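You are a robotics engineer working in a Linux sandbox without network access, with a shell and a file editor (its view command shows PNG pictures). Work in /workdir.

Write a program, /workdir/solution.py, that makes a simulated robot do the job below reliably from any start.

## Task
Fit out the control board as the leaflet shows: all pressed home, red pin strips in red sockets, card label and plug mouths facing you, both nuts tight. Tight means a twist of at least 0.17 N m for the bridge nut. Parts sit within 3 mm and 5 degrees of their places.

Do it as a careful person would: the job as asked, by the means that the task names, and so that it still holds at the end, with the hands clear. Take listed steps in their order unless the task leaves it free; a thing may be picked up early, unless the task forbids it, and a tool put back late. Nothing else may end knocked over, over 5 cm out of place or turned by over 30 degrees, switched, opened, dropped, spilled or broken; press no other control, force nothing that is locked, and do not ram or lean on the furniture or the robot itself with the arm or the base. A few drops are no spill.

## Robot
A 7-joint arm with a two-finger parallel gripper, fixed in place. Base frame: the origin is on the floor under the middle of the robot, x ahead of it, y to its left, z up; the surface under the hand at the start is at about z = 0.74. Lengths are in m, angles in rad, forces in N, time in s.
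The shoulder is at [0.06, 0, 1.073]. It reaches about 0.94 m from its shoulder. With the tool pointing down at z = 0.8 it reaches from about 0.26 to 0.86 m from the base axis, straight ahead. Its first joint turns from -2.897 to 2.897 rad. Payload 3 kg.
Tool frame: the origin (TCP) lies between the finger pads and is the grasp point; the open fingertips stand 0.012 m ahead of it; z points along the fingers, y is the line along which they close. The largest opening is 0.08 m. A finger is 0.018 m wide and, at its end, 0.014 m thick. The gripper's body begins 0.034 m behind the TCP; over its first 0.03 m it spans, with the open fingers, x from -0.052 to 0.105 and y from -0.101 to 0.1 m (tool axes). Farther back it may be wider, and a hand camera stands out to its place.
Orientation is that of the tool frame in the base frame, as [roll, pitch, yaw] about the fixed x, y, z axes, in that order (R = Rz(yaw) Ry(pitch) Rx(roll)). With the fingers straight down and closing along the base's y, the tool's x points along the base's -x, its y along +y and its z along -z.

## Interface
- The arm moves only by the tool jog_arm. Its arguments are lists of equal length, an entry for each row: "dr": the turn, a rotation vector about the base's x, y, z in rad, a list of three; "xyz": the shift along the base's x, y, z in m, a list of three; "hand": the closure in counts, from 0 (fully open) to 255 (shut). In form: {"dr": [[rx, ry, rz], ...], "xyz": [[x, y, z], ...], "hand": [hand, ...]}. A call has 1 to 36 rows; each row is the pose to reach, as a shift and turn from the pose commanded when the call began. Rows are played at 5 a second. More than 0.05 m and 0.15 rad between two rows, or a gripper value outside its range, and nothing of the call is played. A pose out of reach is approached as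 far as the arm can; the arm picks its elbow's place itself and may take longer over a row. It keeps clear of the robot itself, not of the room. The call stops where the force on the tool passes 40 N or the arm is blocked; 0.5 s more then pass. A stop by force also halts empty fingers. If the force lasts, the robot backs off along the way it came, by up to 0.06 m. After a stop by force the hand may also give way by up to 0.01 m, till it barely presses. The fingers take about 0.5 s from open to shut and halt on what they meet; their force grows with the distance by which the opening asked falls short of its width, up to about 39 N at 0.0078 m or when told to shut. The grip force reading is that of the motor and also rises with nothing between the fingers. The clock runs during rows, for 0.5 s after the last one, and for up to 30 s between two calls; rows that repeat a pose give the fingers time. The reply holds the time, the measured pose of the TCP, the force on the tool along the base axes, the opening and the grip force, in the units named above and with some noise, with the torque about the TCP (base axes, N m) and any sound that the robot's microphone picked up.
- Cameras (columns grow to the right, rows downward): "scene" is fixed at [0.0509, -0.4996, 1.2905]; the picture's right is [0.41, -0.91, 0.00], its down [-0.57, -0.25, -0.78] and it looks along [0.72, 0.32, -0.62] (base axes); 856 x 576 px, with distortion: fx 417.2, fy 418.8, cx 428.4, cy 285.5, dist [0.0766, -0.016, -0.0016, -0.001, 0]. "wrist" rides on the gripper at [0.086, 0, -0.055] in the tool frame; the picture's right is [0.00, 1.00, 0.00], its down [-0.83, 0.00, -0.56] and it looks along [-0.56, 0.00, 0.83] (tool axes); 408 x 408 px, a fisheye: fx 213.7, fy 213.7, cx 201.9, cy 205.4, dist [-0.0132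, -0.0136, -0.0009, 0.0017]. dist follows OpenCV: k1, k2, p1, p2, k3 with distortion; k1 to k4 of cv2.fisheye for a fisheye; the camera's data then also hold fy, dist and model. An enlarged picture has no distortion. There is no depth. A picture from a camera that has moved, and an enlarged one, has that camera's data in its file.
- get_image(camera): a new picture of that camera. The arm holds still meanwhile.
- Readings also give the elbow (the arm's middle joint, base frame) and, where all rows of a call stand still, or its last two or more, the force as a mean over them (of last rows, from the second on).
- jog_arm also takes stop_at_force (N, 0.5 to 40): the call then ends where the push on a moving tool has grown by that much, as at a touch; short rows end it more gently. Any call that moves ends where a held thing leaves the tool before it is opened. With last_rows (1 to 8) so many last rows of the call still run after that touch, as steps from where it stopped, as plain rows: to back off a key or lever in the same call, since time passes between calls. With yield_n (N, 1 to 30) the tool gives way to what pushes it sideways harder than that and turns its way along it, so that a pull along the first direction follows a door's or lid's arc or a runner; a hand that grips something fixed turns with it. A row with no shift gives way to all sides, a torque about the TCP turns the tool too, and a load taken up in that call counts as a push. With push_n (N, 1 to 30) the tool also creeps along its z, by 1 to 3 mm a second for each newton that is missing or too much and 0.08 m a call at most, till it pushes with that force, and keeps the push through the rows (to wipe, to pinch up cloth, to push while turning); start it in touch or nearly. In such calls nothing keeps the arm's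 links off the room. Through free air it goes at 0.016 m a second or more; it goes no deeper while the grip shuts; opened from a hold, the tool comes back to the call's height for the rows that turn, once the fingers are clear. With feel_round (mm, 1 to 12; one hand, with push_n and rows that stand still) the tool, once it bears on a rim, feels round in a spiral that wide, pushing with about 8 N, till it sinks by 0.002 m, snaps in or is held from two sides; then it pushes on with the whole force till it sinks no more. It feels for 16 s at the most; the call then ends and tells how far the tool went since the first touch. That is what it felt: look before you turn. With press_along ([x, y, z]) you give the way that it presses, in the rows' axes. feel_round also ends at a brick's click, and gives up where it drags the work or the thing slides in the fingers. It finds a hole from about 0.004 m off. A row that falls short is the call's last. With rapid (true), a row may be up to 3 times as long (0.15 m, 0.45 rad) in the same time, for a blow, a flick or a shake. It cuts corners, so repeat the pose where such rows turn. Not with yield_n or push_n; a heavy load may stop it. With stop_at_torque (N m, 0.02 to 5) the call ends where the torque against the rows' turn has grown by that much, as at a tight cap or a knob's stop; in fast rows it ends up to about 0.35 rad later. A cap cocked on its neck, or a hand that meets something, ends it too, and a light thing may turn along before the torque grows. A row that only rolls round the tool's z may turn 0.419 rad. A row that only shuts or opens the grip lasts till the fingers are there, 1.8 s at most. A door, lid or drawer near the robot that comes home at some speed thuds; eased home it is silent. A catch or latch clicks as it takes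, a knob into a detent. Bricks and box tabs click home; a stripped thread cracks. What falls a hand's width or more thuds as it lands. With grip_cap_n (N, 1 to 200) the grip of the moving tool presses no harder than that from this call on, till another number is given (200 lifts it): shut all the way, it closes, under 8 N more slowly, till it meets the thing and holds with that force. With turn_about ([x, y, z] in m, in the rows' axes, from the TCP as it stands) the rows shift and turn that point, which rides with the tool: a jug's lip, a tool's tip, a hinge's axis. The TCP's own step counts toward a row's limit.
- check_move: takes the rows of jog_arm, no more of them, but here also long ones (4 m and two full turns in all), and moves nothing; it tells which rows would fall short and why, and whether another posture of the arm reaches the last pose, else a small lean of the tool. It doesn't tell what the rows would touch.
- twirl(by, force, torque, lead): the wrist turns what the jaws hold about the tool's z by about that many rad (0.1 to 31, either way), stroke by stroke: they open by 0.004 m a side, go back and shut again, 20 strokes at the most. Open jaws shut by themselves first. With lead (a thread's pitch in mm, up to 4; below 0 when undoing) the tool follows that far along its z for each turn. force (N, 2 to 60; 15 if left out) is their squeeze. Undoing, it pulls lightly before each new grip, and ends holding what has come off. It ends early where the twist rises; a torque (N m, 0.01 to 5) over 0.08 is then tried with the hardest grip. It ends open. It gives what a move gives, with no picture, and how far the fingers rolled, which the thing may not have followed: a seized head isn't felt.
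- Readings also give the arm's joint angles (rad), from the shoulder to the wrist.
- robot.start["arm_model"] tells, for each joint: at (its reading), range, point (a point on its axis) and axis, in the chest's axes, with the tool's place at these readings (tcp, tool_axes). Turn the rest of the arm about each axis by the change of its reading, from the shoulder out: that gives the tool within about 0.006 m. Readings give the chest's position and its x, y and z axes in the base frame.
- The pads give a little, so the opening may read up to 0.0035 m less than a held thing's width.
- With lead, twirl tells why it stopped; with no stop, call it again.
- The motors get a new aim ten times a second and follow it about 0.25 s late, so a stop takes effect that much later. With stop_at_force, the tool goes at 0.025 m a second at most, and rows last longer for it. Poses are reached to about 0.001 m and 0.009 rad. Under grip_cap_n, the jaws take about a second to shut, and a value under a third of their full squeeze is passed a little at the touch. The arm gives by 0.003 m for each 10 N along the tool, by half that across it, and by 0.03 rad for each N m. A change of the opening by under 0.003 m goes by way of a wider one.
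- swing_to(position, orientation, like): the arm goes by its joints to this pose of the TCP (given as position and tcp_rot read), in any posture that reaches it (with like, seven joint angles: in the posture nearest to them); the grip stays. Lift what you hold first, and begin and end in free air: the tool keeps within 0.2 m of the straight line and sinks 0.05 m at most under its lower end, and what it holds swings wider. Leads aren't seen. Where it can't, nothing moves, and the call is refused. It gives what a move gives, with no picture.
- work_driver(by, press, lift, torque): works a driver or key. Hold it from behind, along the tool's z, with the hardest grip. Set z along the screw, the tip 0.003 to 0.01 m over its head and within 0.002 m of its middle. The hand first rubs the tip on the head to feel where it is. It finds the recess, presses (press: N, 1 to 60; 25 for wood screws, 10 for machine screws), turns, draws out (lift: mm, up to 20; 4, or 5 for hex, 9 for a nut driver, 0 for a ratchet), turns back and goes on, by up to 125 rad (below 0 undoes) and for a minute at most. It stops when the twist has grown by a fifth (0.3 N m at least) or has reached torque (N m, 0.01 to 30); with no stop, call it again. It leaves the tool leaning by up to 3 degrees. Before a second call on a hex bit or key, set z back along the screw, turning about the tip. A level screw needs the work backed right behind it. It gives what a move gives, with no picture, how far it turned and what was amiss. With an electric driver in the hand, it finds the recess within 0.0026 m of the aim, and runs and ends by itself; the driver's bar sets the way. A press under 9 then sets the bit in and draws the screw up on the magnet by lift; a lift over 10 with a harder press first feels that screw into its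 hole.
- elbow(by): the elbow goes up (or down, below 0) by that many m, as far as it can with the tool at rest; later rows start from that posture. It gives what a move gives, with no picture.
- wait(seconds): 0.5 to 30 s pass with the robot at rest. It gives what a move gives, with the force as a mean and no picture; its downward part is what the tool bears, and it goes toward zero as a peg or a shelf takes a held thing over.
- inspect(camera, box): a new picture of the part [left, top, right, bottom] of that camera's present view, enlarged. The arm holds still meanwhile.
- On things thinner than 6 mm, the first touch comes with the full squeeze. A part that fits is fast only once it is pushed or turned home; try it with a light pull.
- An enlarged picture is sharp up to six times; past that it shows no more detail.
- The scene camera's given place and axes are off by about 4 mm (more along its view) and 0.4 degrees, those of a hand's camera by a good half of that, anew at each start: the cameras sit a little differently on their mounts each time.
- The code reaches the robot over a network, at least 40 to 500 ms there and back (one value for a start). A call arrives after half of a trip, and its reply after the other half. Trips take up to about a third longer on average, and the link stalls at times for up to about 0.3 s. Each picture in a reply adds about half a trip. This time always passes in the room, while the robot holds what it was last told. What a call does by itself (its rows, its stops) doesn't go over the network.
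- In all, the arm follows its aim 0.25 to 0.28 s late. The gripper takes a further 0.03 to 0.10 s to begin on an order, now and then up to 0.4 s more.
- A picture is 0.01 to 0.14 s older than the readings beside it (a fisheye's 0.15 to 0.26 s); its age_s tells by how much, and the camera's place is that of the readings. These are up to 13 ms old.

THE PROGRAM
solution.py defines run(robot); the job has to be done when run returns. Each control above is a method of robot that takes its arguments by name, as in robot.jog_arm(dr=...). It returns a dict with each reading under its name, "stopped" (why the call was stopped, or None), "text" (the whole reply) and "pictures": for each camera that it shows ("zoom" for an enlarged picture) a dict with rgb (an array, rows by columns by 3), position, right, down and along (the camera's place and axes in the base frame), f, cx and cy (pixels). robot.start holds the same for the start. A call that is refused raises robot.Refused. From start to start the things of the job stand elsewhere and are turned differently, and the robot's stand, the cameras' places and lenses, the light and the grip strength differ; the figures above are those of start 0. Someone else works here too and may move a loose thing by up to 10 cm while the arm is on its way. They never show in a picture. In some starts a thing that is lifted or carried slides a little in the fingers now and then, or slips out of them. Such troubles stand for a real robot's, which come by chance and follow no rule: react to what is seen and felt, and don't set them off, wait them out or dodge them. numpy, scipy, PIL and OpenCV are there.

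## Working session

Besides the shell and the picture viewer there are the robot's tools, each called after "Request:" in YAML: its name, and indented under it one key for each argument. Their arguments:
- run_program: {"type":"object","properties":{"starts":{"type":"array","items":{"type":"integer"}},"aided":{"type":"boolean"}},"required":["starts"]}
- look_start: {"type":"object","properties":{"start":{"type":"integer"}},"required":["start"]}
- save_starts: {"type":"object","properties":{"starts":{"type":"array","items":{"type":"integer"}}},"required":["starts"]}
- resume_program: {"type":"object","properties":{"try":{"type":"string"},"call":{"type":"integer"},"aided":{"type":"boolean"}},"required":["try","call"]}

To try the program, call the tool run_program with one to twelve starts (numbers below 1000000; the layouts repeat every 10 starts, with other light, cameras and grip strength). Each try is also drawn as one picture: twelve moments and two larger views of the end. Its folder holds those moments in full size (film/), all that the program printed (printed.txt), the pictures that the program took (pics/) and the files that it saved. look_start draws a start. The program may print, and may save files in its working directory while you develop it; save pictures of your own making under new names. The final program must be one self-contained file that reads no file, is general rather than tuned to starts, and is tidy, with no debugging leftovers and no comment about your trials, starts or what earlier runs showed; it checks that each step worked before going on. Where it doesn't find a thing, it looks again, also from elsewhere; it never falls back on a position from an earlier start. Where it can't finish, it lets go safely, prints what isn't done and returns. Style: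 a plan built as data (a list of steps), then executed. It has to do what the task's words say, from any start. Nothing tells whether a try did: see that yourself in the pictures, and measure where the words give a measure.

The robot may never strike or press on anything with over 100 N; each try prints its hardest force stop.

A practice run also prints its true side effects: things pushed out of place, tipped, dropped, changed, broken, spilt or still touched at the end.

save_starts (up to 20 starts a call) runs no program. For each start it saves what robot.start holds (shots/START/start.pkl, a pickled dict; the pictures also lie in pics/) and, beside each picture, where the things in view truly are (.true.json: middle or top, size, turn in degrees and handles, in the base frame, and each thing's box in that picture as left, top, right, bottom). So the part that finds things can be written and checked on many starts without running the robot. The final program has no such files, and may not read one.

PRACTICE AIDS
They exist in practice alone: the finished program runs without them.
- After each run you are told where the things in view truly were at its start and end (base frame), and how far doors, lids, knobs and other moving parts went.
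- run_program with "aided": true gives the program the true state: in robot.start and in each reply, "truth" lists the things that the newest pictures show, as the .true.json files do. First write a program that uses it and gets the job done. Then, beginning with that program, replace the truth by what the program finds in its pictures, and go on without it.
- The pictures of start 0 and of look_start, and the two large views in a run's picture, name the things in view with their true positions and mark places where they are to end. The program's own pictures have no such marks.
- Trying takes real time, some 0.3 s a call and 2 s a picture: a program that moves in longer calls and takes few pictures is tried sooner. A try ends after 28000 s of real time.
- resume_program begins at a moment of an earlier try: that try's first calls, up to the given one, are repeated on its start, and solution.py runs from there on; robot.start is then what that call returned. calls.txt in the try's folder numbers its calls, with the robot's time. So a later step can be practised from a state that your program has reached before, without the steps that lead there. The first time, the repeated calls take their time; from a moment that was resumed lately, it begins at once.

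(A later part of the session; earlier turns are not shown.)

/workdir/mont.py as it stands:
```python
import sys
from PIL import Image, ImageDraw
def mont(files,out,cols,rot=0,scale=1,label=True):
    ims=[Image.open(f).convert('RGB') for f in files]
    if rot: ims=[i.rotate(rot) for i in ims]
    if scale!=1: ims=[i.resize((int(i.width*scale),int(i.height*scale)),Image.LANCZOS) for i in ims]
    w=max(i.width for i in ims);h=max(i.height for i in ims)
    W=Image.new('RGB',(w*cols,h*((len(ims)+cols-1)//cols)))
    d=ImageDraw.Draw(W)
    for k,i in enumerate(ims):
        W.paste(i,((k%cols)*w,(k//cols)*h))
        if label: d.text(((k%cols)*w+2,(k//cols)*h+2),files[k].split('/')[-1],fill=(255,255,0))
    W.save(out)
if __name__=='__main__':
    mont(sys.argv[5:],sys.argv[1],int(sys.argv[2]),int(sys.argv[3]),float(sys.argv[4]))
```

View /tmp/a.png

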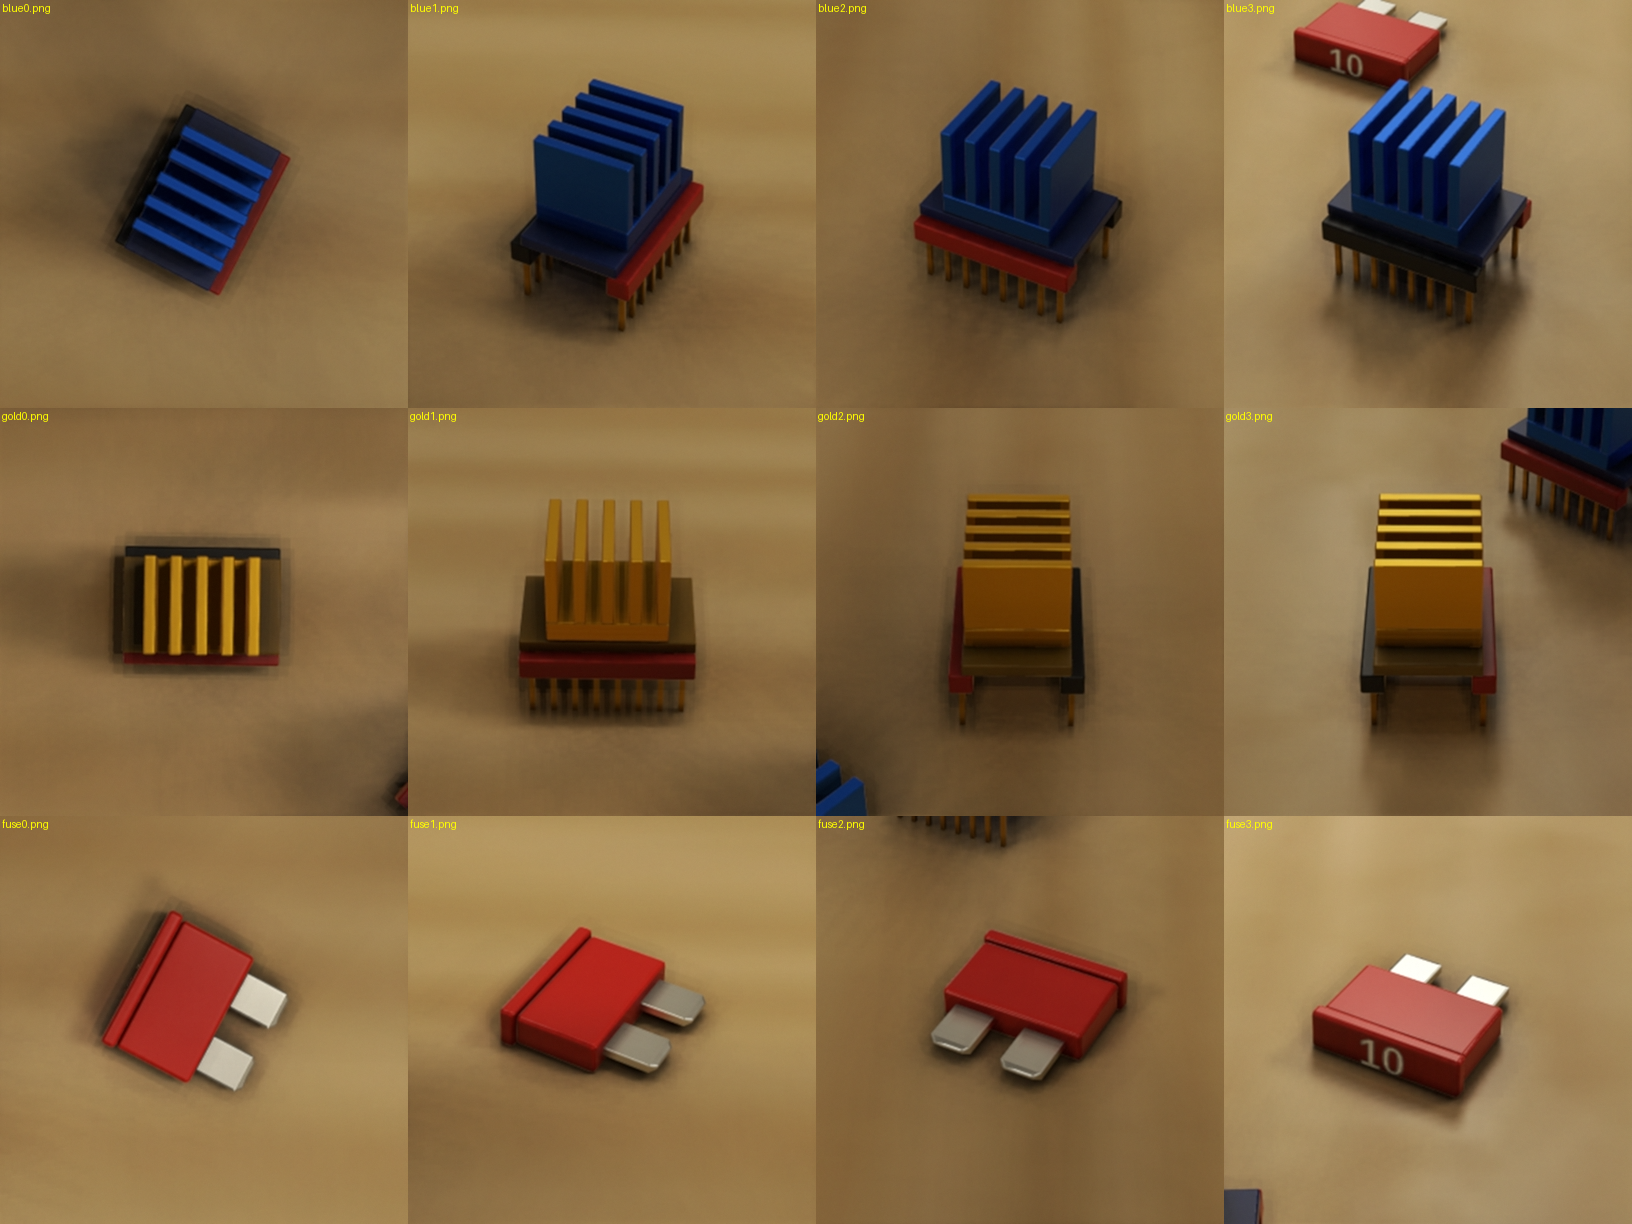

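View /tmp/b.png

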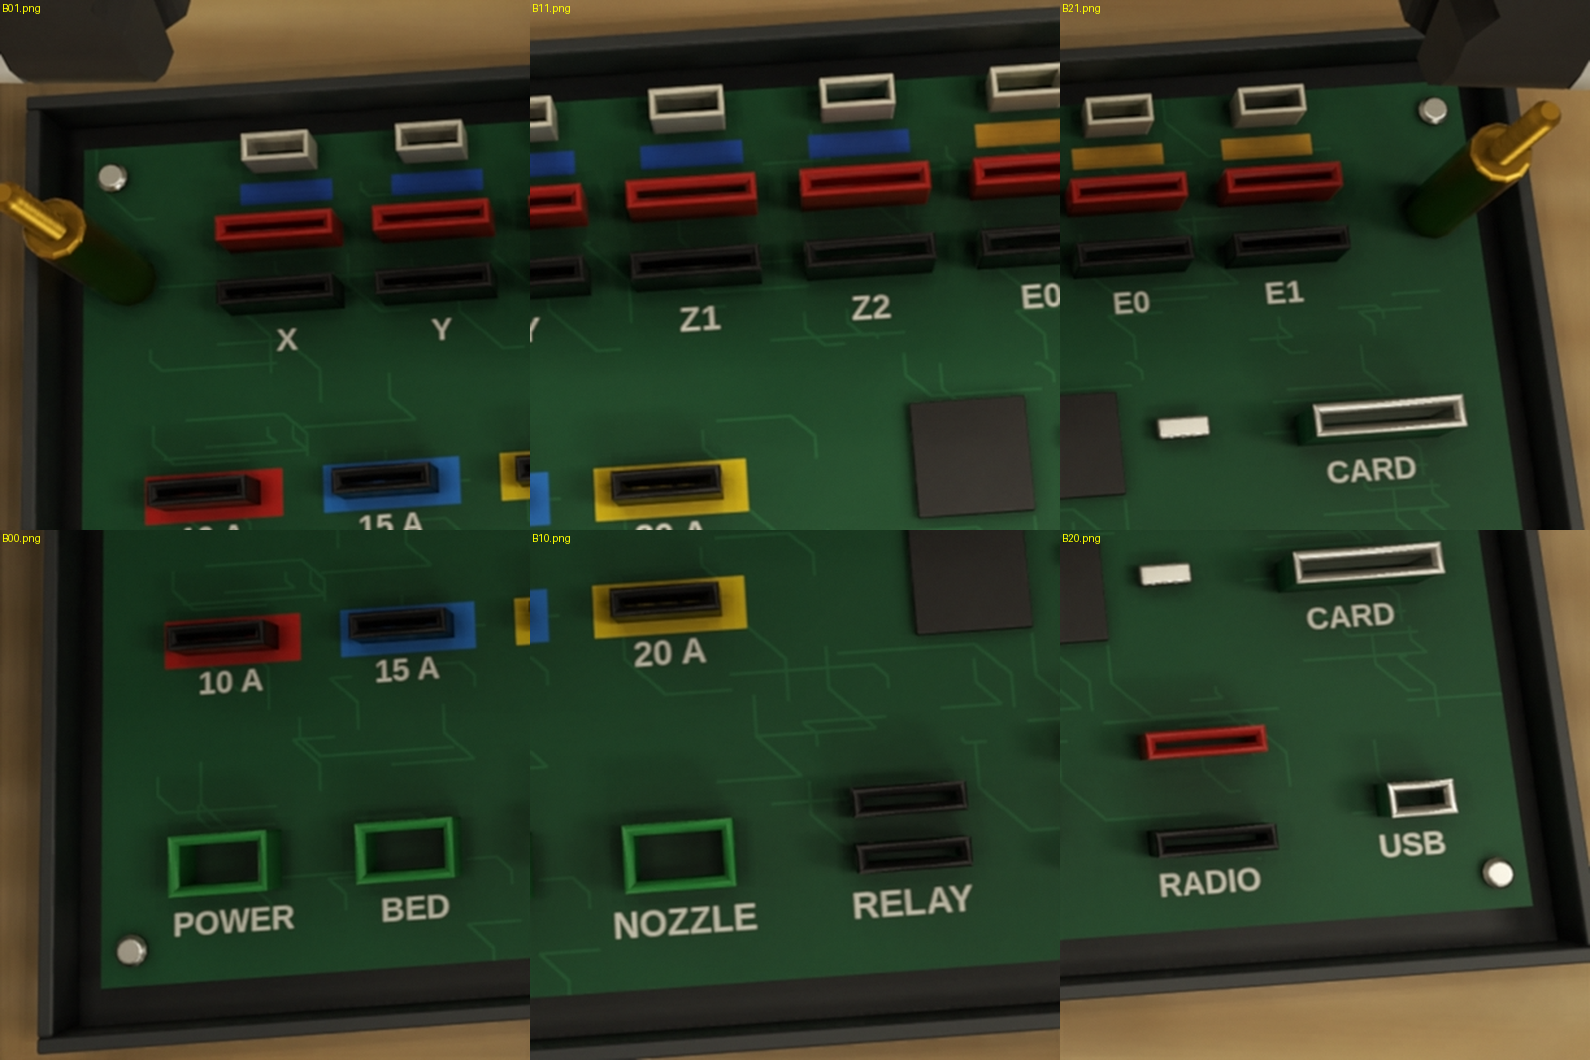

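```bash
cd /workdir
cat > lib0.py <<'EOF'
import numpy as np, cv2, pickle, time
from scipy.spatial.transform import Rotation as Rot
from PIL import Image
def Rdown(yaw=0,pitch=0,roll=0):
    return (Rot.from_euler('z',yaw,degrees=True)*Rot.from_euler('y',pitch,degrees=True)*Rot.from_euler('x',roll,degrees=True)*Rot.from_euler('xyz',[np.pi,0,np.pi])).as_matrix()
def proj(pic,P):
    P=np.atleast_2d(P)-pic['position']
    c=np.stack([P@pic['right'],P@pic['down'],P@pic['along']],1)
    if pic.get('model')=='fisheye':
        r=np.hypot(c[:,0],c[:,1]); th=np.arctan2(r,c[:,2]); k=pic['dist']
        td=th*(1+k[0]*th**2+k[1]*th**4+k[2]*th**6+k[3]*th**8)
        return np.stack([pic['cx']+pic['f']*td*c[:,0]/(r+1e-12),pic['cy']+pic['fy']*td*c[:,1]/(r+1e-12)],1)
    x=c[:,:2]/c[:,2:]
    if 'dist' in pic:
        r2=(x**2).sum(1,keepdims=True); k=pic['dist']; x=x*(1+k[0]*r2+k[1]*r2**2)
    return x*pic['f']+[pic['cx'],pic['cy']]
class X:
    def __init__(s,robot):
        s.r=robot; s.w=robot.start['pictures']['wrist']; s.sc=robot.start['pictures']['scene']; s.last=robot.start; s.hand=0
        R=Rot.from_euler('xyz',robot.start['tcp_rot']).as_matrix()
        s.cp=R.T@(s.w['position']-np.array(robot.start['position']))
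        s.cR=R.T@np.stack([s.w['right'],s.w['down'],s.w['along']],1)
        s.yaw=s.pitch=0; s.log=[]
    @property
    def p(s): return np.array(s.last['position'])
    @property
    def R(s): return Rot.from_euler('xyz',s.last['tcp_rot']).as_matrix()
    def jog(s,xyz,dr=None,**k):
        xyz=np.atleast_2d(xyz); dr=np.zeros_like(xyz) if dr is None else np.atleast_2d(dr)
        s.last=s.r.jog_arm(xyz=xyz.tolist(),dr=dr.tolist(),hand=[s.hand]*len(xyz),**k)
        if s.last['stopped']: print('STOP',s.last['stopped'])
        return s.last
    def go(s,p,yaw=None,pitch=None,step=0.04,**k):
        yaw=s.yaw if yaw is None else yaw; pitch=s.pitch if pitch is None else pitch
        d=np.array(p)-s.p
        n=int(max(1,np.ceil(np.linalg.norm(d)/step),np.ceil(np.hypot(yaw-s.yaw,pitch-s.pitch)/7.5)))
        R0=s.R
        t=np.arange(1,n+1)/n
        dr=[Rot.from_matrix(Rdown(s.yaw+(yaw-s.yaw)*a,s.pitch+(pitch-s.pitch)*a)@R0.T).as_rotvec() for a in t]
        if n>20:
            s.go(s.p+d/2,(yaw+s.yaw)/2,(pitch+s.pitch)/2,step,**k); return s.go(p,yaw,pitch,step,**k)
        s.jog(t[:,None]*d,dr,**k); s.yaw=yaw; s.pitch=pitch
        return s.last
    def hop(s,p,yaw,pitch,z=0.88):
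        if s.p[2]<z-0.005: s.go([*s.p[:2],z])
        s.go([p[0],p[1],max(z,p[2])],yaw,pitch)
        if p[2]<z: s.go(p)
    def camto(s,target,dist,yaw,pitch):
        R=Rdown(yaw,pitch)
        c=np.array(target)-dist*(R@s.cR[:,2]); return s.hop(c-R@s.cp,yaw,pitch)
    def zoom(s,P,half,name=None,cam='wrist'):
        A=s.R@s.cR
        pic=dict(s.w,position=s.p+s.R@s.cp,right=A[:,0],down=A[:,1],along=A[:,2]) if cam=='wrist' else s.sc
        u,v=proj(pic,P)[0]; H,W=pic['rgb'].shape[:2]
        r=s.r.inspect(camera=cam,box=[float(max(0,u-half)),float(max(0,v-half)),float(min(W,u+half)),float(min(H,v+half))])
        return s.keep(r,'zoom',name)
    def shot(s,name):
        return s.keep(s.r.get_image(camera='wrist'),'wrist',name)
    def keep(s,r,key,name):
        z=dict(r['pictures'][key]); z['truth']=r.get('truth'); z['tcp']=(s.p,s.R); z['opening']=s.last['opening']; z['q']=s.last['joint angles']
        if name:
            Image.fromarray(z['rgb']).save(name+'.png'); pickle.dump({k:v for k,v in z.items() if k!='rgb'},open(name+'.pkl','wb'))
        return z
EOF
cat lib0.py > solution.py; cat >> solution.py <<'EOF'
def run(robot):
    x=X(robot)
    t=time.time()
    P={'plug':[0.556,-0.205,0.755],'relay':[0.441,-0.206,0.755],'radio':[0.523,0.099,0.748],'card':[0.582,-0.317,0.76],'usb':[0.581,-0.375,0.764],'nut':[0.478,-0.222,0.745]}
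    for n,p in P.items():
        for k,(yaw,pitch,d) in enumerate([(0,34,0.17),(0,-25,0.16),(90,-25,0.16),(-90,-25,0.16)]):
            if pitch<0:
                x.hop(np.array(p)+[0,0,0.07]+Rot.from_euler('z',yaw,degrees=True).apply([-0.03,0,0]),yaw,pitch)
            else: x.camto(p,d,yaw,pitch)
            x.zoom(p,33,f'{n}{k}')
            print(n,k,x.last['position'],x.last['joint angles'],round(time.time()-t,1))
    x.hop([0.65,-0.28,0.95],0,25)
    x.shot('tr')
    x.zoom([0.66,-0.27,0.745],130,'tray')
    for k,yaw in enumerate([0,-65,25,115]):
        x.hop([0.42,-0.33,1.0],yaw,0)
        x.zoom(x.p+[0,0,0.07],110,f'hand{k}','scene')
EOF
```

```text
(no output)
```

Request:
run_program:
  starts: [0]
  aided: true

```text
start 0: the program crashed; ended at 82 s after 49 calls; force stops 0; side effects: none; picture: runs/005_start0/film.png
truly, at the start (base frame, m): control board middle [0.656, 0.012, 0.77], turned -86.0 degrees; fan bridge middle [0.581, 0.283, 0.761], turned -90.0 degrees; blue stepper driver middle [0.41, 0.199, 0.751], turned -41.0 degrees; blue stepper driver middle [0.881, 0.336, 0.751], turned 78.0 degrees; blue stepper driver middle [0.473, 0.019, 0.751], turned 152.0 degrees; blue stepper driver middle [0.634, 0.207, 0.755], turned 162.0 degrees; gold stepper driver middle [0.433, 0.237, 0.751], turned 89.0 degrees; gold stepper driver middle [0.865, 0.287, 0.751], turned -120.0 degrees; red fuse middle [0.48, -0.031, 0.742], turned 152.0 degrees; blue fuse middle [0.734, -0.468, 0.742], turned -102.0 degrees; yellow fuse middle [0.723, -0.147, 0.742], turned 52.0 degrees; terminal plug middle [0.549, -0.486, 0.751], turned 134.0 degrees; terminal plug middle [0.851, -0.255, 0.751], turned 130.0 degrees; terminal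 plug middle [0.556, -0.205, 0.755], turned 89.0 degrees; plug-in relay middle [0.441, -0.206, 0.755], turned 69.0 degrees; radio module middle [0.523, 0.099, 0.748], turned -159.0 degrees
truly, at the end (base frame, m): control board middle [0.656, 0.012, 0.77], turned -86.0 degrees; fan bridge middle [0.581, 0.283, 0.761], turned -90.0 degrees; blue stepper driver middle [0.41, 0.199, 0.751], turned -41.0 degrees; blue stepper driver middle [0.881, 0.336, 0.751], turned 78.0 degrees; blue stepper driver middle [0.473, 0.019, 0.751], turned 152.0 degrees; blue stepper driver middle [0.634, 0.207, 0.755], turned 162.0 degrees; gold stepper driver middle [0.433, 0.237, 0.751], turned 89.0 degrees; gold stepper driver middle [0.865, 0.287, 0.751], turned -120.0 degrees; red fuse middle [0.48, -0.031, 0.742], turned 152.0 degrees; blue fuse middle [0.734, -0.468, 0.742], turned -102.0 degrees; yellow fuse middle [0.723, -0.147, 0.742], turned 52.0 degrees; terminal plug middle [0.549, -0.486, 0.751], turned 134.0 degrees; terminal plug middle [0.851, -0.255, 0.751], turned 130.0 degrees; terminal plug middle [0.556, -0.205, 0.755], turned 89.0 degrees; plug-in relay middle [0.441, -0.206, 0.755], turned 69.0 degrees; radio module middle [0.523, 0.099, 0.748], turned -159.0 degrees
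plug 0 [0.595, -0.2041, 0.832] [-0.024, 0.763, -0.344, 1.597, 0.045, 1.382, -0.363] 6.0
plug 1 [0.5266, -0.205, 0.8241] [-0.447, 0.363, 0.159, 2.368, 1.539, 0.073, -1.831] 12.7
plug 2 [0.5573, -0.2349, 0.8249] [-0.564, 0.504, 0.033, 2.033, 0.469, 0.885, -2.454] 19.8
plug 3 [0.5558, -0.1747, 0.8244] [0.97, 0.925, -1.089, 2.309, 0.848, 0.482, 0.862] 29.1
relay 0 [0.4806, -0.2065, 0.8305] [0.452, 0.682, -0.862, 2.072, 0.29, 1.183, -0.614] 35.2
relay 1 [0.4112, -0.2059, 0.825] [1.48, -0.4, -2.128, 2.868, 0.164, -0.284, -0.906] 41.0
relay 2 [0.4413, -0.2355, 0.825] [1.257, -0.792, -1.998, 2.356, -0.545, 0.829, -1.874] 47.0
relay 3 [0.4409, -0.1768, 0.8244] [0.764, 0.379, -1.098, 2.7, -0.579, 0.162, 1.854] 55.7
radio 0 [0.5611, 0.0992, 0.8247] [2.477, -0.897, -2.201, 1.836, -0.538, 1.401, 0.559] 62.6
radio 1 [0.4935, 0.0985, 0.8175] [2.255, -0.466, -2.224, 2.534, -2.005, 0.349, 1.843] 68.3
radio 2 [0.524, 0.0686, 0.817] [1.773, -1.08, -1.946, 2.414, -1.049, 0.661, -0.949] 75.6
Traceback (most recent call last):
  File "solution.py", line 71, in run
    x.hop(np.array(p)+[0,0,0.07]+Rot.from_euler('z',yaw,degrees=True).apply([-0.03,0,0]),yaw,pitch)
    ~~~~~^^^^^^^^^^^^^^^^^^^^^^^^^^^^^^^^^^^^^^^^^^^^^^^^^^^^^^^^^^^^^^^^^^^^^^^^^^^^^^^^^^^^^^^^^^
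  File "solution.py", line 47, in hop
    if p[2]<z: s.go(p)
               ~~~~^^^
  File "solution.py", line 42, in go
    s.jog(t[:,None]*d,dr,**k); s.yaw=yaw; s.pitch=pitch
    ~~~~~^^^^^^^^^^^^^^^^^^^^
  File "solution.py", line 30, in jog
    s.last=s.r.jog_arm(xyz=xyz.tolist(),dr=dr.tolist(),hand=[s.hand]*len(xyz),**k)
           ~~~~~~~~~~~^^^^^^^^^^^^^^^^^^^^^^^^^^^^^^^^^^^^^^^^^^^^^^^^^^^^^^^^^^^^
Refused: row 1 steps farther than a row can; nothing moved
```

```bash
cd /workdir; d=$(ls -d runs/* | tail -1); cat $d/printed.txt; python3 mont.py /tmp/a.png 4 180 1 $d/plug?.png $d/relay?.png $d/radio?.png;  python3 mont.py /tmp/b.png 4 180 1 $d/card?.png $d/usb?.png $d/nut?.png; python3 mont.py /tmp/c.png 2 0 1 $d/hand?.png
```

```text
plug 0 [0.595, -0.2041, 0.832] [-0.024, 0.763, -0.344, 1.597, 0.045, 1.382, -0.363] 6.0
plug 1 [0.5266, -0.205, 0.8241] [-0.447, 0.363, 0.159, 2.368, 1.539, 0.073, -1.831] 12.7
plug 2 [0.5573, -0.2349, 0.8249] [-0.564, 0.504, 0.033, 2.033, 0.469, 0.885, -2.454] 19.8
plug 3 [0.5558, -0.1747, 0.8244] [0.97, 0.925, -1.089, 2.309, 0.848, 0.482, 0.862] 29.1
relay 0 [0.4806, -0.2065, 0.8305] [0.452, 0.682, -0.862, 2.072, 0.29, 1.183, -0.614] 35.2
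relay 1 [0.4112, -0.2059, 0.825] [1.48, -0.4, -2.128, 2.868, 0.164, -0.284, -0.906] 41.0
relay 2 [0.4413, -0.2355, 0.825] [1.257, -0.792, -1.998, 2.356, -0.545, 0.829, -1.874] 47.0
relay 3 [0.4409, -0.1768, 0.8244] [0.764, 0.379, -1.098, 2.7, -0.579, 0.162, 1.854] 55.7
radio 0 [0.5611, 0.0992, 0.8247] [2.477, -0.897, -2.201, 1.836, -0.538, 1.401, 0.559] 62.6
radio 1 [0.4935, 0.0985, 0.8175] [2.255, -0.466, -2.224, 2.534, -2.005, 0.349, 1.843] 68.3
radio 2 [0.524, 0.0686, 0.817] [1.773, -1.08, -1.946, 2.414, -1.049, 0.661, -0.949] 75.6
Traceback (most recent call last):
  File "solution.py", line 71, in run
    x.hop(np.array(p)+[0,0,0.07]+Rot.from_euler('z',yaw,degrees=True).apply([-0.03,0,0]),yaw,pitch)
    ~~~~~^^^^^^^^^^^^^^^^^^^^^^^^^^^^^^^^^^^^^^^^^^^^^^^^^^^^^^^^^^^^^^^^^^^^^^^^^^^^^^^^^^^^^^^^^^
  File "solution.py", line 47, in hop
    if p[2]<z: s.go(p)
               ~~~~^^^
  File "solution.py", line 42, in go
    s.jog(t[:,None]*d,dr,**k); s.yaw=yaw; s.pitch=pitch
    ~~~~~^^^^^^^^^^^^^^^^^^^^
  File "solution.py", line 30, in jog
    s.last=s.r.jog_arm(xyz=xyz.tolist(),dr=dr.tolist(),hand=[s.hand]*len(xyz),**k)
           ~~~~~~~~~~~^^^^^^^^^^^^^^^^^^^^^^^^^^^^^^^^^^^^^^^^^^^^^^^^^^^^^^^^^^^^
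Refused: row 1 steps farther than a row can; nothing movedTraceback (most recent call last):
  File "/workdir/mont.py", line 15, in <module>
    mont(sys.argv[5:],sys.argv[1],int(sys.argv[2]),int(sys.argv[3]),float(sys.argv[4]))
    ~~~~^^^^^^^^^^^^^^^^^^^^^^^^^^^^^^^^^^^^^^^^^^^^^^^^^^^^^^^^^^^^^^^^^^^^^^^^^^^^^^^
  File "/workdir/mont.py", line 4, in mont
    ims=[Image.open(f).convert('RGB') for f in files]
         ~~~~~~~~~~^^^
    fp = builtins.open(filename, "rb")
FileNotFoundError: [Errno 2] No such file or directory: 'runs/005_start0/card?.png'
Traceback (most recent call last):
  File "/workdir/mont.py", line 15, in <module>
    mont(sys.argv[5:],sys.argv[1],int(sys.argv[2]),int(sys.argv[3]),float(sys.argv[4]))
    ~~~~^^^^^^^^^^^^^^^^^^^^^^^^^^^^^^^^^^^^^^^^^^^^^^^^^^^^^^^^^^^^^^^^^^^^^^^^^^^^^^^
  File "/workdir/mont.py", line 4, in mont
    ims=[Image.open(f).convert('RGB') for f in files]
         ~~~~~~~~~~^^^
FileNotFoundError: [Errno 2] No such file or directory: 'runs/005_start0/hand?.png'
```

```bash
cd /workdir; cat > kin.py <<'EOF'
import numpy as np
from scipy.spatial.transform import Rotation as Rot
def skew(v): return np.array([[0,-v[2],v[1]],[v[2],0,-v[0]],[-v[1],v[0],0]])
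class Kin:
    def __init__(s,start):
        m=start['arm_model']; c=np.array(start['chest position'])
        s.q0=np.array(m['at']); s.lo,s.hi=np.array(m['range']).T
        s.pt=np.array(m['point'])+c; s.ax=np.array(m['axis']); s.ax/=np.linalg.norm(s.ax,axis=1,keepdims=True)
        s.K=np.array([skew(a) for a in s.ax]); s.K2=s.K@s.K
        s.p0=np.array(m['tcp'])+c; s.R0=Rot.from_matrix(np.array(m['tool_axes']).T).as_matrix()
    def fk(s,q):
        d=q-s.q0; Rs=np.eye(3)+np.sin(d)[:,None,None]*s.K+(1-np.cos(d))[:,None,None]*s.K2
        R=np.eye(3); t=np.zeros(3); pts=np.empty((7,3)); axs=np.empty((7,3))
        for i in range(7):
            pts[i]=R@s.pt[i]+t; axs[i]=R@s.ax[i]
            R=R@Rs[i]; t=pts[i]-R@s.pt[i]
        return R@s.p0+t,R@s.R0,pts,axs
    def ik(s,p,R,q,rest=None,margin=0.12,it=60):
        q=np.array(q,float); lo,hi=s.lo+margin,s.hi-margin
        W=np.array([1,1,1,.25,.25,.25])
        for k in range(it):
            pp,RR,pts,axs=s.fk(q)
            e=np.r_[p-pp,Rot.from_matrix(R@RR.T).as_rotvec()]*W
            J=np.vstack([np.cross(axs,pp-pts).T,axs.T])*W[:,None]
            pull=np.zeros(7) if rest is None or k>it-12 else 0.3*np.array([0,0,1,0,.15,0,0])*(rest-q)
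            free=np.ones(7)
            for _ in range(3):
                Jf=J*free
                dq=pull*free+Jf.T@np.linalg.solve(Jf@Jf.T+1e-4*np.eye(6),e-Jf@pull)
                out=((q<=lo)&(dq<0))|((q>=hi)&(dq>0))
                if not out.any(): break
                free[out]=0
            dq*=min(1,0.4/(np.abs(dq).max()+1e-9)); q=np.clip(q+dq,lo,hi)
            if np.abs(dq).max()<2e-4: break
        return q,np.linalg.norm(e)
EOF
cat > /tmp/t.py <<'EOF'
import sys; sys.path.insert(0,'/workdir')
from kin import *; import pickle,glob,time
from lib0 import Rdown
st=pickle.load(open('shots/0/start.pkl','rb')); K=Kin(st)
for f in sorted(glob.glob('runs/005*/*.pkl')):
    d=pickle.load(open(f,'rb')); p,R,_,_=K.fk(np.array(d['q']))
    print(f,np.round((p-d['tcp'][0])*1000,1),np.round(Rot.from_matrix(R@d['tcp'][1].T).as_rotvec(),4))
for s in range(10):
    K2=Kin(pickle.load(open(f'shots/{s}/start.pkl','rb'))); p,R,pts,ax=K2.fk(np.zeros(7)); print(np.round(p,4),np.round(pts[[1,3,5,6]].ravel(),4))
t=time.time()
for pitch in range(0,-70,-10):
  for yaw in (22,202):
    q,e=K.ik(np.array([0.881,0.336,0.758]),Rdown(yaw,pitch if yaw<100 else -pitch),[0.4,0.5,0,1.5,0,0.7,0 if yaw<100 else -3.1],np.zeros(7),margin=0.02); print(pitch,yaw,np.round(q,2),round(e,4))
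print(time.time()-t)
EOF
python3 /tmp/t.py
```

```text
runs/005_start0/plug0.pkl [ 0.3  0.5 -0.4] [-0.0008 -0.0001  0.0015]
runs/005_start0/plug1.pkl [0.1 0.1 0.2] [ 0.0008 -0.001   0.0006]
runs/005_start0/plug2.pkl [-0.1 -0.4  0.1] [-0.0002  0.0002  0.0006]
runs/005_start0/plug3.pkl [-0.   0.  -0.1] [-0.0003  0.0019 -0.0004]
runs/005_start0/radio0.pkl [ 0.5 -0.6  0.5] [-0.0017 -0.0016 -0.0016]
runs/005_start0/radio1.pkl [0.2 0.2 0. ] [ 0.0007 -0.0006 -0.0006]
runs/005_start0/radio2.pkl [-0.2 -0.5  0.3] [ 0.0003 -0.0016 -0.0016]
runs/005_start0/relay0.pkl [ 0.8 -0.2  0.5] [-0.0003 -0.0016  0.0003]
runs/005_start0/relay1.pkl [-0.6 -0.5 -0.2] [ 0.      0.0005 -0.0008]
runs/005_start0/relay2.pkl [ 0.3 -0.7  0.1] [-0.0003  0.0003 -0.0007]
runs/005_start0/relay3.pkl [ 0.1 -0.8  0.5] [-0.0008 -0.0026 -0.0031]
[-0.0281  0.      1.9802] [ 0.06    0.      1.0731  0.1424 -0.      1.3892  0.0599  0.      1.7732
 -0.0281  0.      1.8802]
[-0.028   0.      1.9798] [ 0.06    0.      1.0729  0.1426  0.      1.3889  0.0601  0.      1.7728
 -0.0279  0.      1.8798]
[-2.8000e-02 -1.0000e-04  1.9799e+00] [ 6.0000e-02 -1.0000e-04  1.0730e+00  1.4250e-01 -1.0000e-04  1.3889e+00
  6.0100e-02 -1.0000e-04  1.7729e+00 -2.7900e-02 -1.0000e-04  1.8799e+00]
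[-0.028  -0.      1.9802] [ 5.9900e-02 -1.0000e-04  1.0731e+00  1.4240e-01 -2.0000e-04  1.3891e+00
  6.0000e-02 -0.0000e+00  1.7731e+00 -2.8000e-02 -0.0000e+00  1.8802e+00]
[-0.028  0.     1.98 ] [ 0.06    0.      1.073   0.1425 -0.      1.389   0.06    0.      1.773
 -0.028   0.      1.88  ]
[-2.8000e-02  2.0000e-04  1.9799e+00] [ 6.0100e-02  2.0000e-04  1.0730e+00  1.4260e-01  2.0000e-04  1.3890e+00
  6.0100e-02  2.0000e-04  1.7729e+00 -2.8000e-02  2.0000e-04  1.8799e+00]
[-2.80e-02  1.00e-04  1.98e+00] [ 6.0000e-02  1.0000e-04  1.0731e+00  1.4250e-01  1.0000e-04  1.3891e+00
  6.0100e-02  1.0000e-04  1.7730e+00 -2.8000e-02  1.0000e-04  1.8800e+00]
[-0.0279  0.      1.9801] [ 0.0599  0.      1.073   0.1425 -0.      1.389   0.06   -0.      1.773
 -0.0279 -0.      1.8801]
[-2.80e-02  2.00e-04  1.98e+00] [ 6.0000e-02  2.0000e-04  1.0729e+00  1.4250e-01  2.0000e-04  1.3889e+00
  5.9900e-02  2.0000e-04  1.7730e+00 -2.8000e-02  2.0000e-04  1.8800e+00]
[-2.8100e-02  3.0000e-04  1.9799e+00] [ 5.9900e-02  3.0000e-04  1.0729e+00  1.4240e-01  3.0000e-04  1.3889e+00
  6.0000e-02  3.0000e-04  1.7729e+00 -2.8100e-02  3.0000e-04  1.8799e+00]
0 22 [ 0.39  1.28 -0.    0.78 -0.    1.03  0.  ] 0.0813
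0 202 [ 0.39  1.28  0.    0.78 -0.    1.03 -3.14] 0.0812
-10 22 [ 0.39  1.29 -0.    0.85 -0.    0.74  0.  ] 0.0489
-10 202 [ 0.39  1.29 -0.    0.86 -0.    0.74 -3.14] 0.0487
-20 22 [ 0.39  1.7  -0.    0.14 -0.    0.94  0.01] 0.0291
-20 202 [ 0.39  1.7  -0.    0.14 -0.    0.94 -3.14] 0.029
-30 22 [ 0.39  1.6  -0.    0.4  -0.    0.61  0.01] 0.0166
-30 202 [ 0.39  1.43 -0.    0.71 -0.    0.47 -3.13] 0.012
-40 22 [ 0.39  1.58 -0.    0.54 -0.    0.33  0.01] 0.0
-40 202 [ 0.39  1.57 -0.    0.55 -0.01  0.32 -3.13] 0.0
-50 22 [ 0.39  1.58 -0.01  0.64 -0.01  0.05  0.02] 0.0
-50 202 [ 0.39  1.58 -0.01  0.64 -0.01  0.05 -3.12] 0.0
-60 22 [ 0.39  1.71 -0.02  0.5  -0.   -0.1   0.02] 0.004
-60 202 [ 0.39  1.71 -0.02  0.5  -0.   -0.1  -3.12] 0.004
0.4276607036590576
```

View /tmp/a.png

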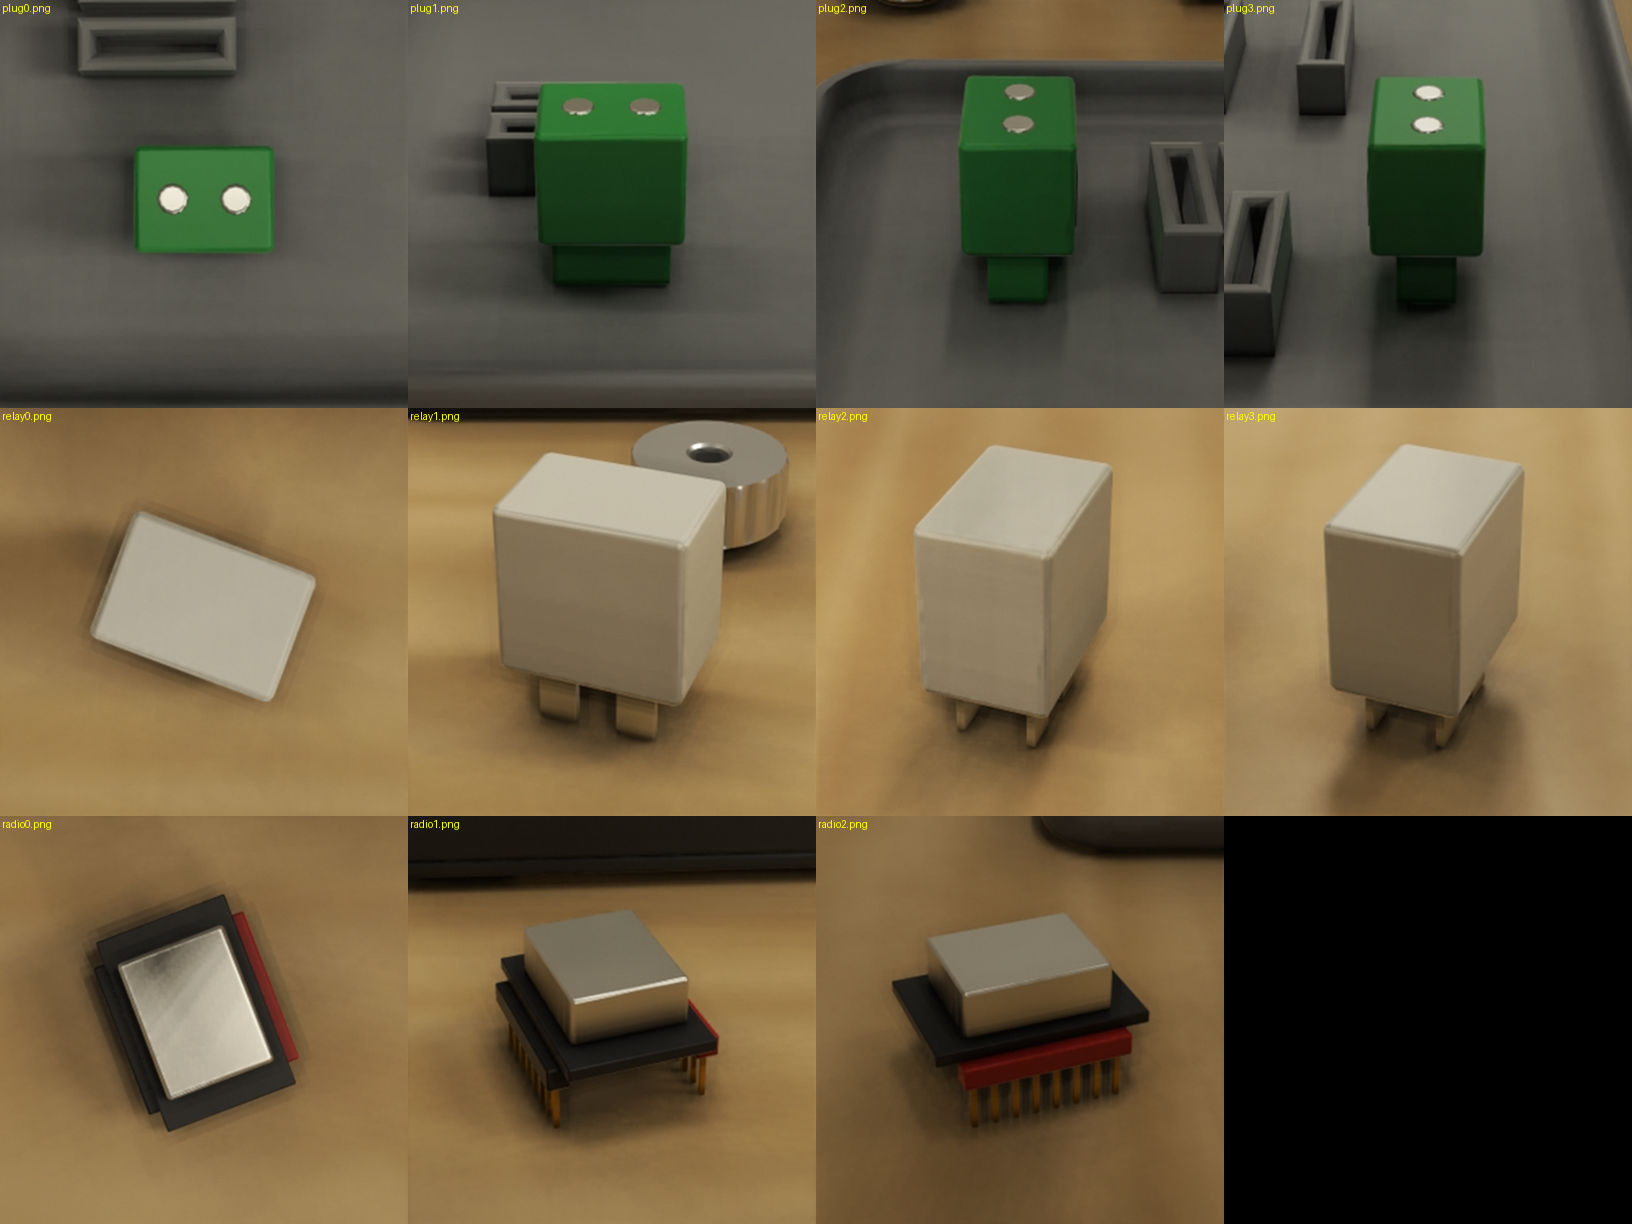

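```bash
cd /workdir; cat >> lib0.py <<'EOF'
class Y(X):
    def __init__(s,robot):
        X.__init__(s,robot); s.K=Kin(robot.start)
    def solve(s,p,R):
        best=None; az=np.arctan2(p[1],p[0]-0.06); q0=np.array(s.last['joint angles'])
        yaw=np.arctan2(-R[1,0],-R[0,0]); q7=(az-yaw+3.93)%(2*np.pi)-3.93
        for seed in ([az,0.4,0,2.0,0,0.8,np.clip(q7,-3.5,1.9)],q0,[az,0.4,0,2.0,1,0.8,np.clip(q7-1,-3.5,1.9)],[az,0.4,0,2.0,-1,0.8,np.clip(q7+1,-3.5,1.9)]):
            q,e=s.K.ik(p,R,seed,np.zeros(7),margin=0.08)
            c=e*1000+abs(q[2])+0.3*abs(q[4])
            if best is None or c<best[0]: best=(c,q,e)
            if c<0.6: break
        return best[1],best[2]
    def line(s,p,R=None,step=0.04,**k):
        d=np.array(p)-s.p; rv=np.zeros(3) if R is None else Rot.from_matrix(R@s.R.T).as_rotvec()
        n=int(max(1,np.ceil(np.linalg.norm(d)/step),np.ceil(np.linalg.norm(rv)/0.14)))
        t=np.arange(1,n+1)[:,None]/n
        return s.jog(t*d,t*rv,**k)
    def reach(s,p,R,z=0.89):
        p=np.array(p,float)
        if s.p[2]<z-0.005: s.line([*s.p[:2],z])
        h=np.array([p[0],p[1],max(z,p[2])])
        q,e=s.solve(h,R)
        t=s.last['clock']
        s.last=s.r.swing_to(position=h.tolist(),orientation=Rot.from_matrix(R).as_euler('xyz').tolist(),like=q.tolist())
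        print('swing',round(e,4),np.round(q,2),np.round(np.array(s.last['joint angles'])-q,2),round(s.last['clock']-t,1),s.last['stopped'])
        if p[2]<z: s.line(p)
    def camto(s,target,dist,R):
        c=np.array(target)-dist*(R@s.cR[:,2]); return s.reach(c-R@s.cp,R)
EOF
cat kin.py lib0.py > solution.py; cat >> solution.py <<'EOF'
def run(robot):
    x=Y(robot)
    t=time.time()
    if abs(x.sc['position'][0]-0.4)<0.01:
        for k,yaw in enumerate([0,-90,90,180,45,-45]):
            x.reach([0.45,-0.22,1.1],Rdown(yaw,0))
            x.zoom(x.p+[0,0,0.05],170,f'hand{k}','scene')
        x.hand=255
        for k,(yaw,pitch) in enumerate([(0,0),(90,0),(-90,45),(90,-40)]):
            x.reach([0.45,-0.25,1.15],Rdown(yaw,pitch))
            x.jog([[0,0,0]]*3)
            x.zoom(x.p,50,f'fing{k}','scene')
        x.shot('closed')
        x.zoom(x.p,34,'closedz')
        x.hand=190; x.jog([[0,0,0]]*3); print(x.last['text']); x.zoom(x.p,60,'halfz')
        x.hand=0; x.jog([[0,0,0]]*3); x.shot('open')
        P={'relayl':[0.648,-0.409,0.748],'plugl':[0.617,-0.143,0.75]}
    else:
        P={'card':[0.582,-0.317,0.76],'usb':[0.581,-0.375,0.764],'nut':[0.478,-0.222,0.745]}
    for n,p in P.items():
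        for k,(yaw,pitch,d) in enumerate([(0,34,0.17),(0,-20,0.16),(90,-20,0.16),(180,-15,0.16)]):
            if pitch<0:
                x.reach(np.array(p)+[0,0,0.07]+Rot.from_euler('z',yaw,degrees=True).apply([-0.03,0,0]),Rdown(yaw,pitch))
            else: x.camto(p,d,Rdown(yaw,pitch))
            x.zoom(p,34,f'{n}{k}')
            print(n,k,x.last['position'],x.last['joint angles'],round(time.time()-t,1))
    x.reach([0.65,-0.28,0.93],Rdown(0,25))
    x.shot('tr')
    x.zoom([0.66,-0.27,0.745],130,'tray')
EOF
```

```text
(no output)
```

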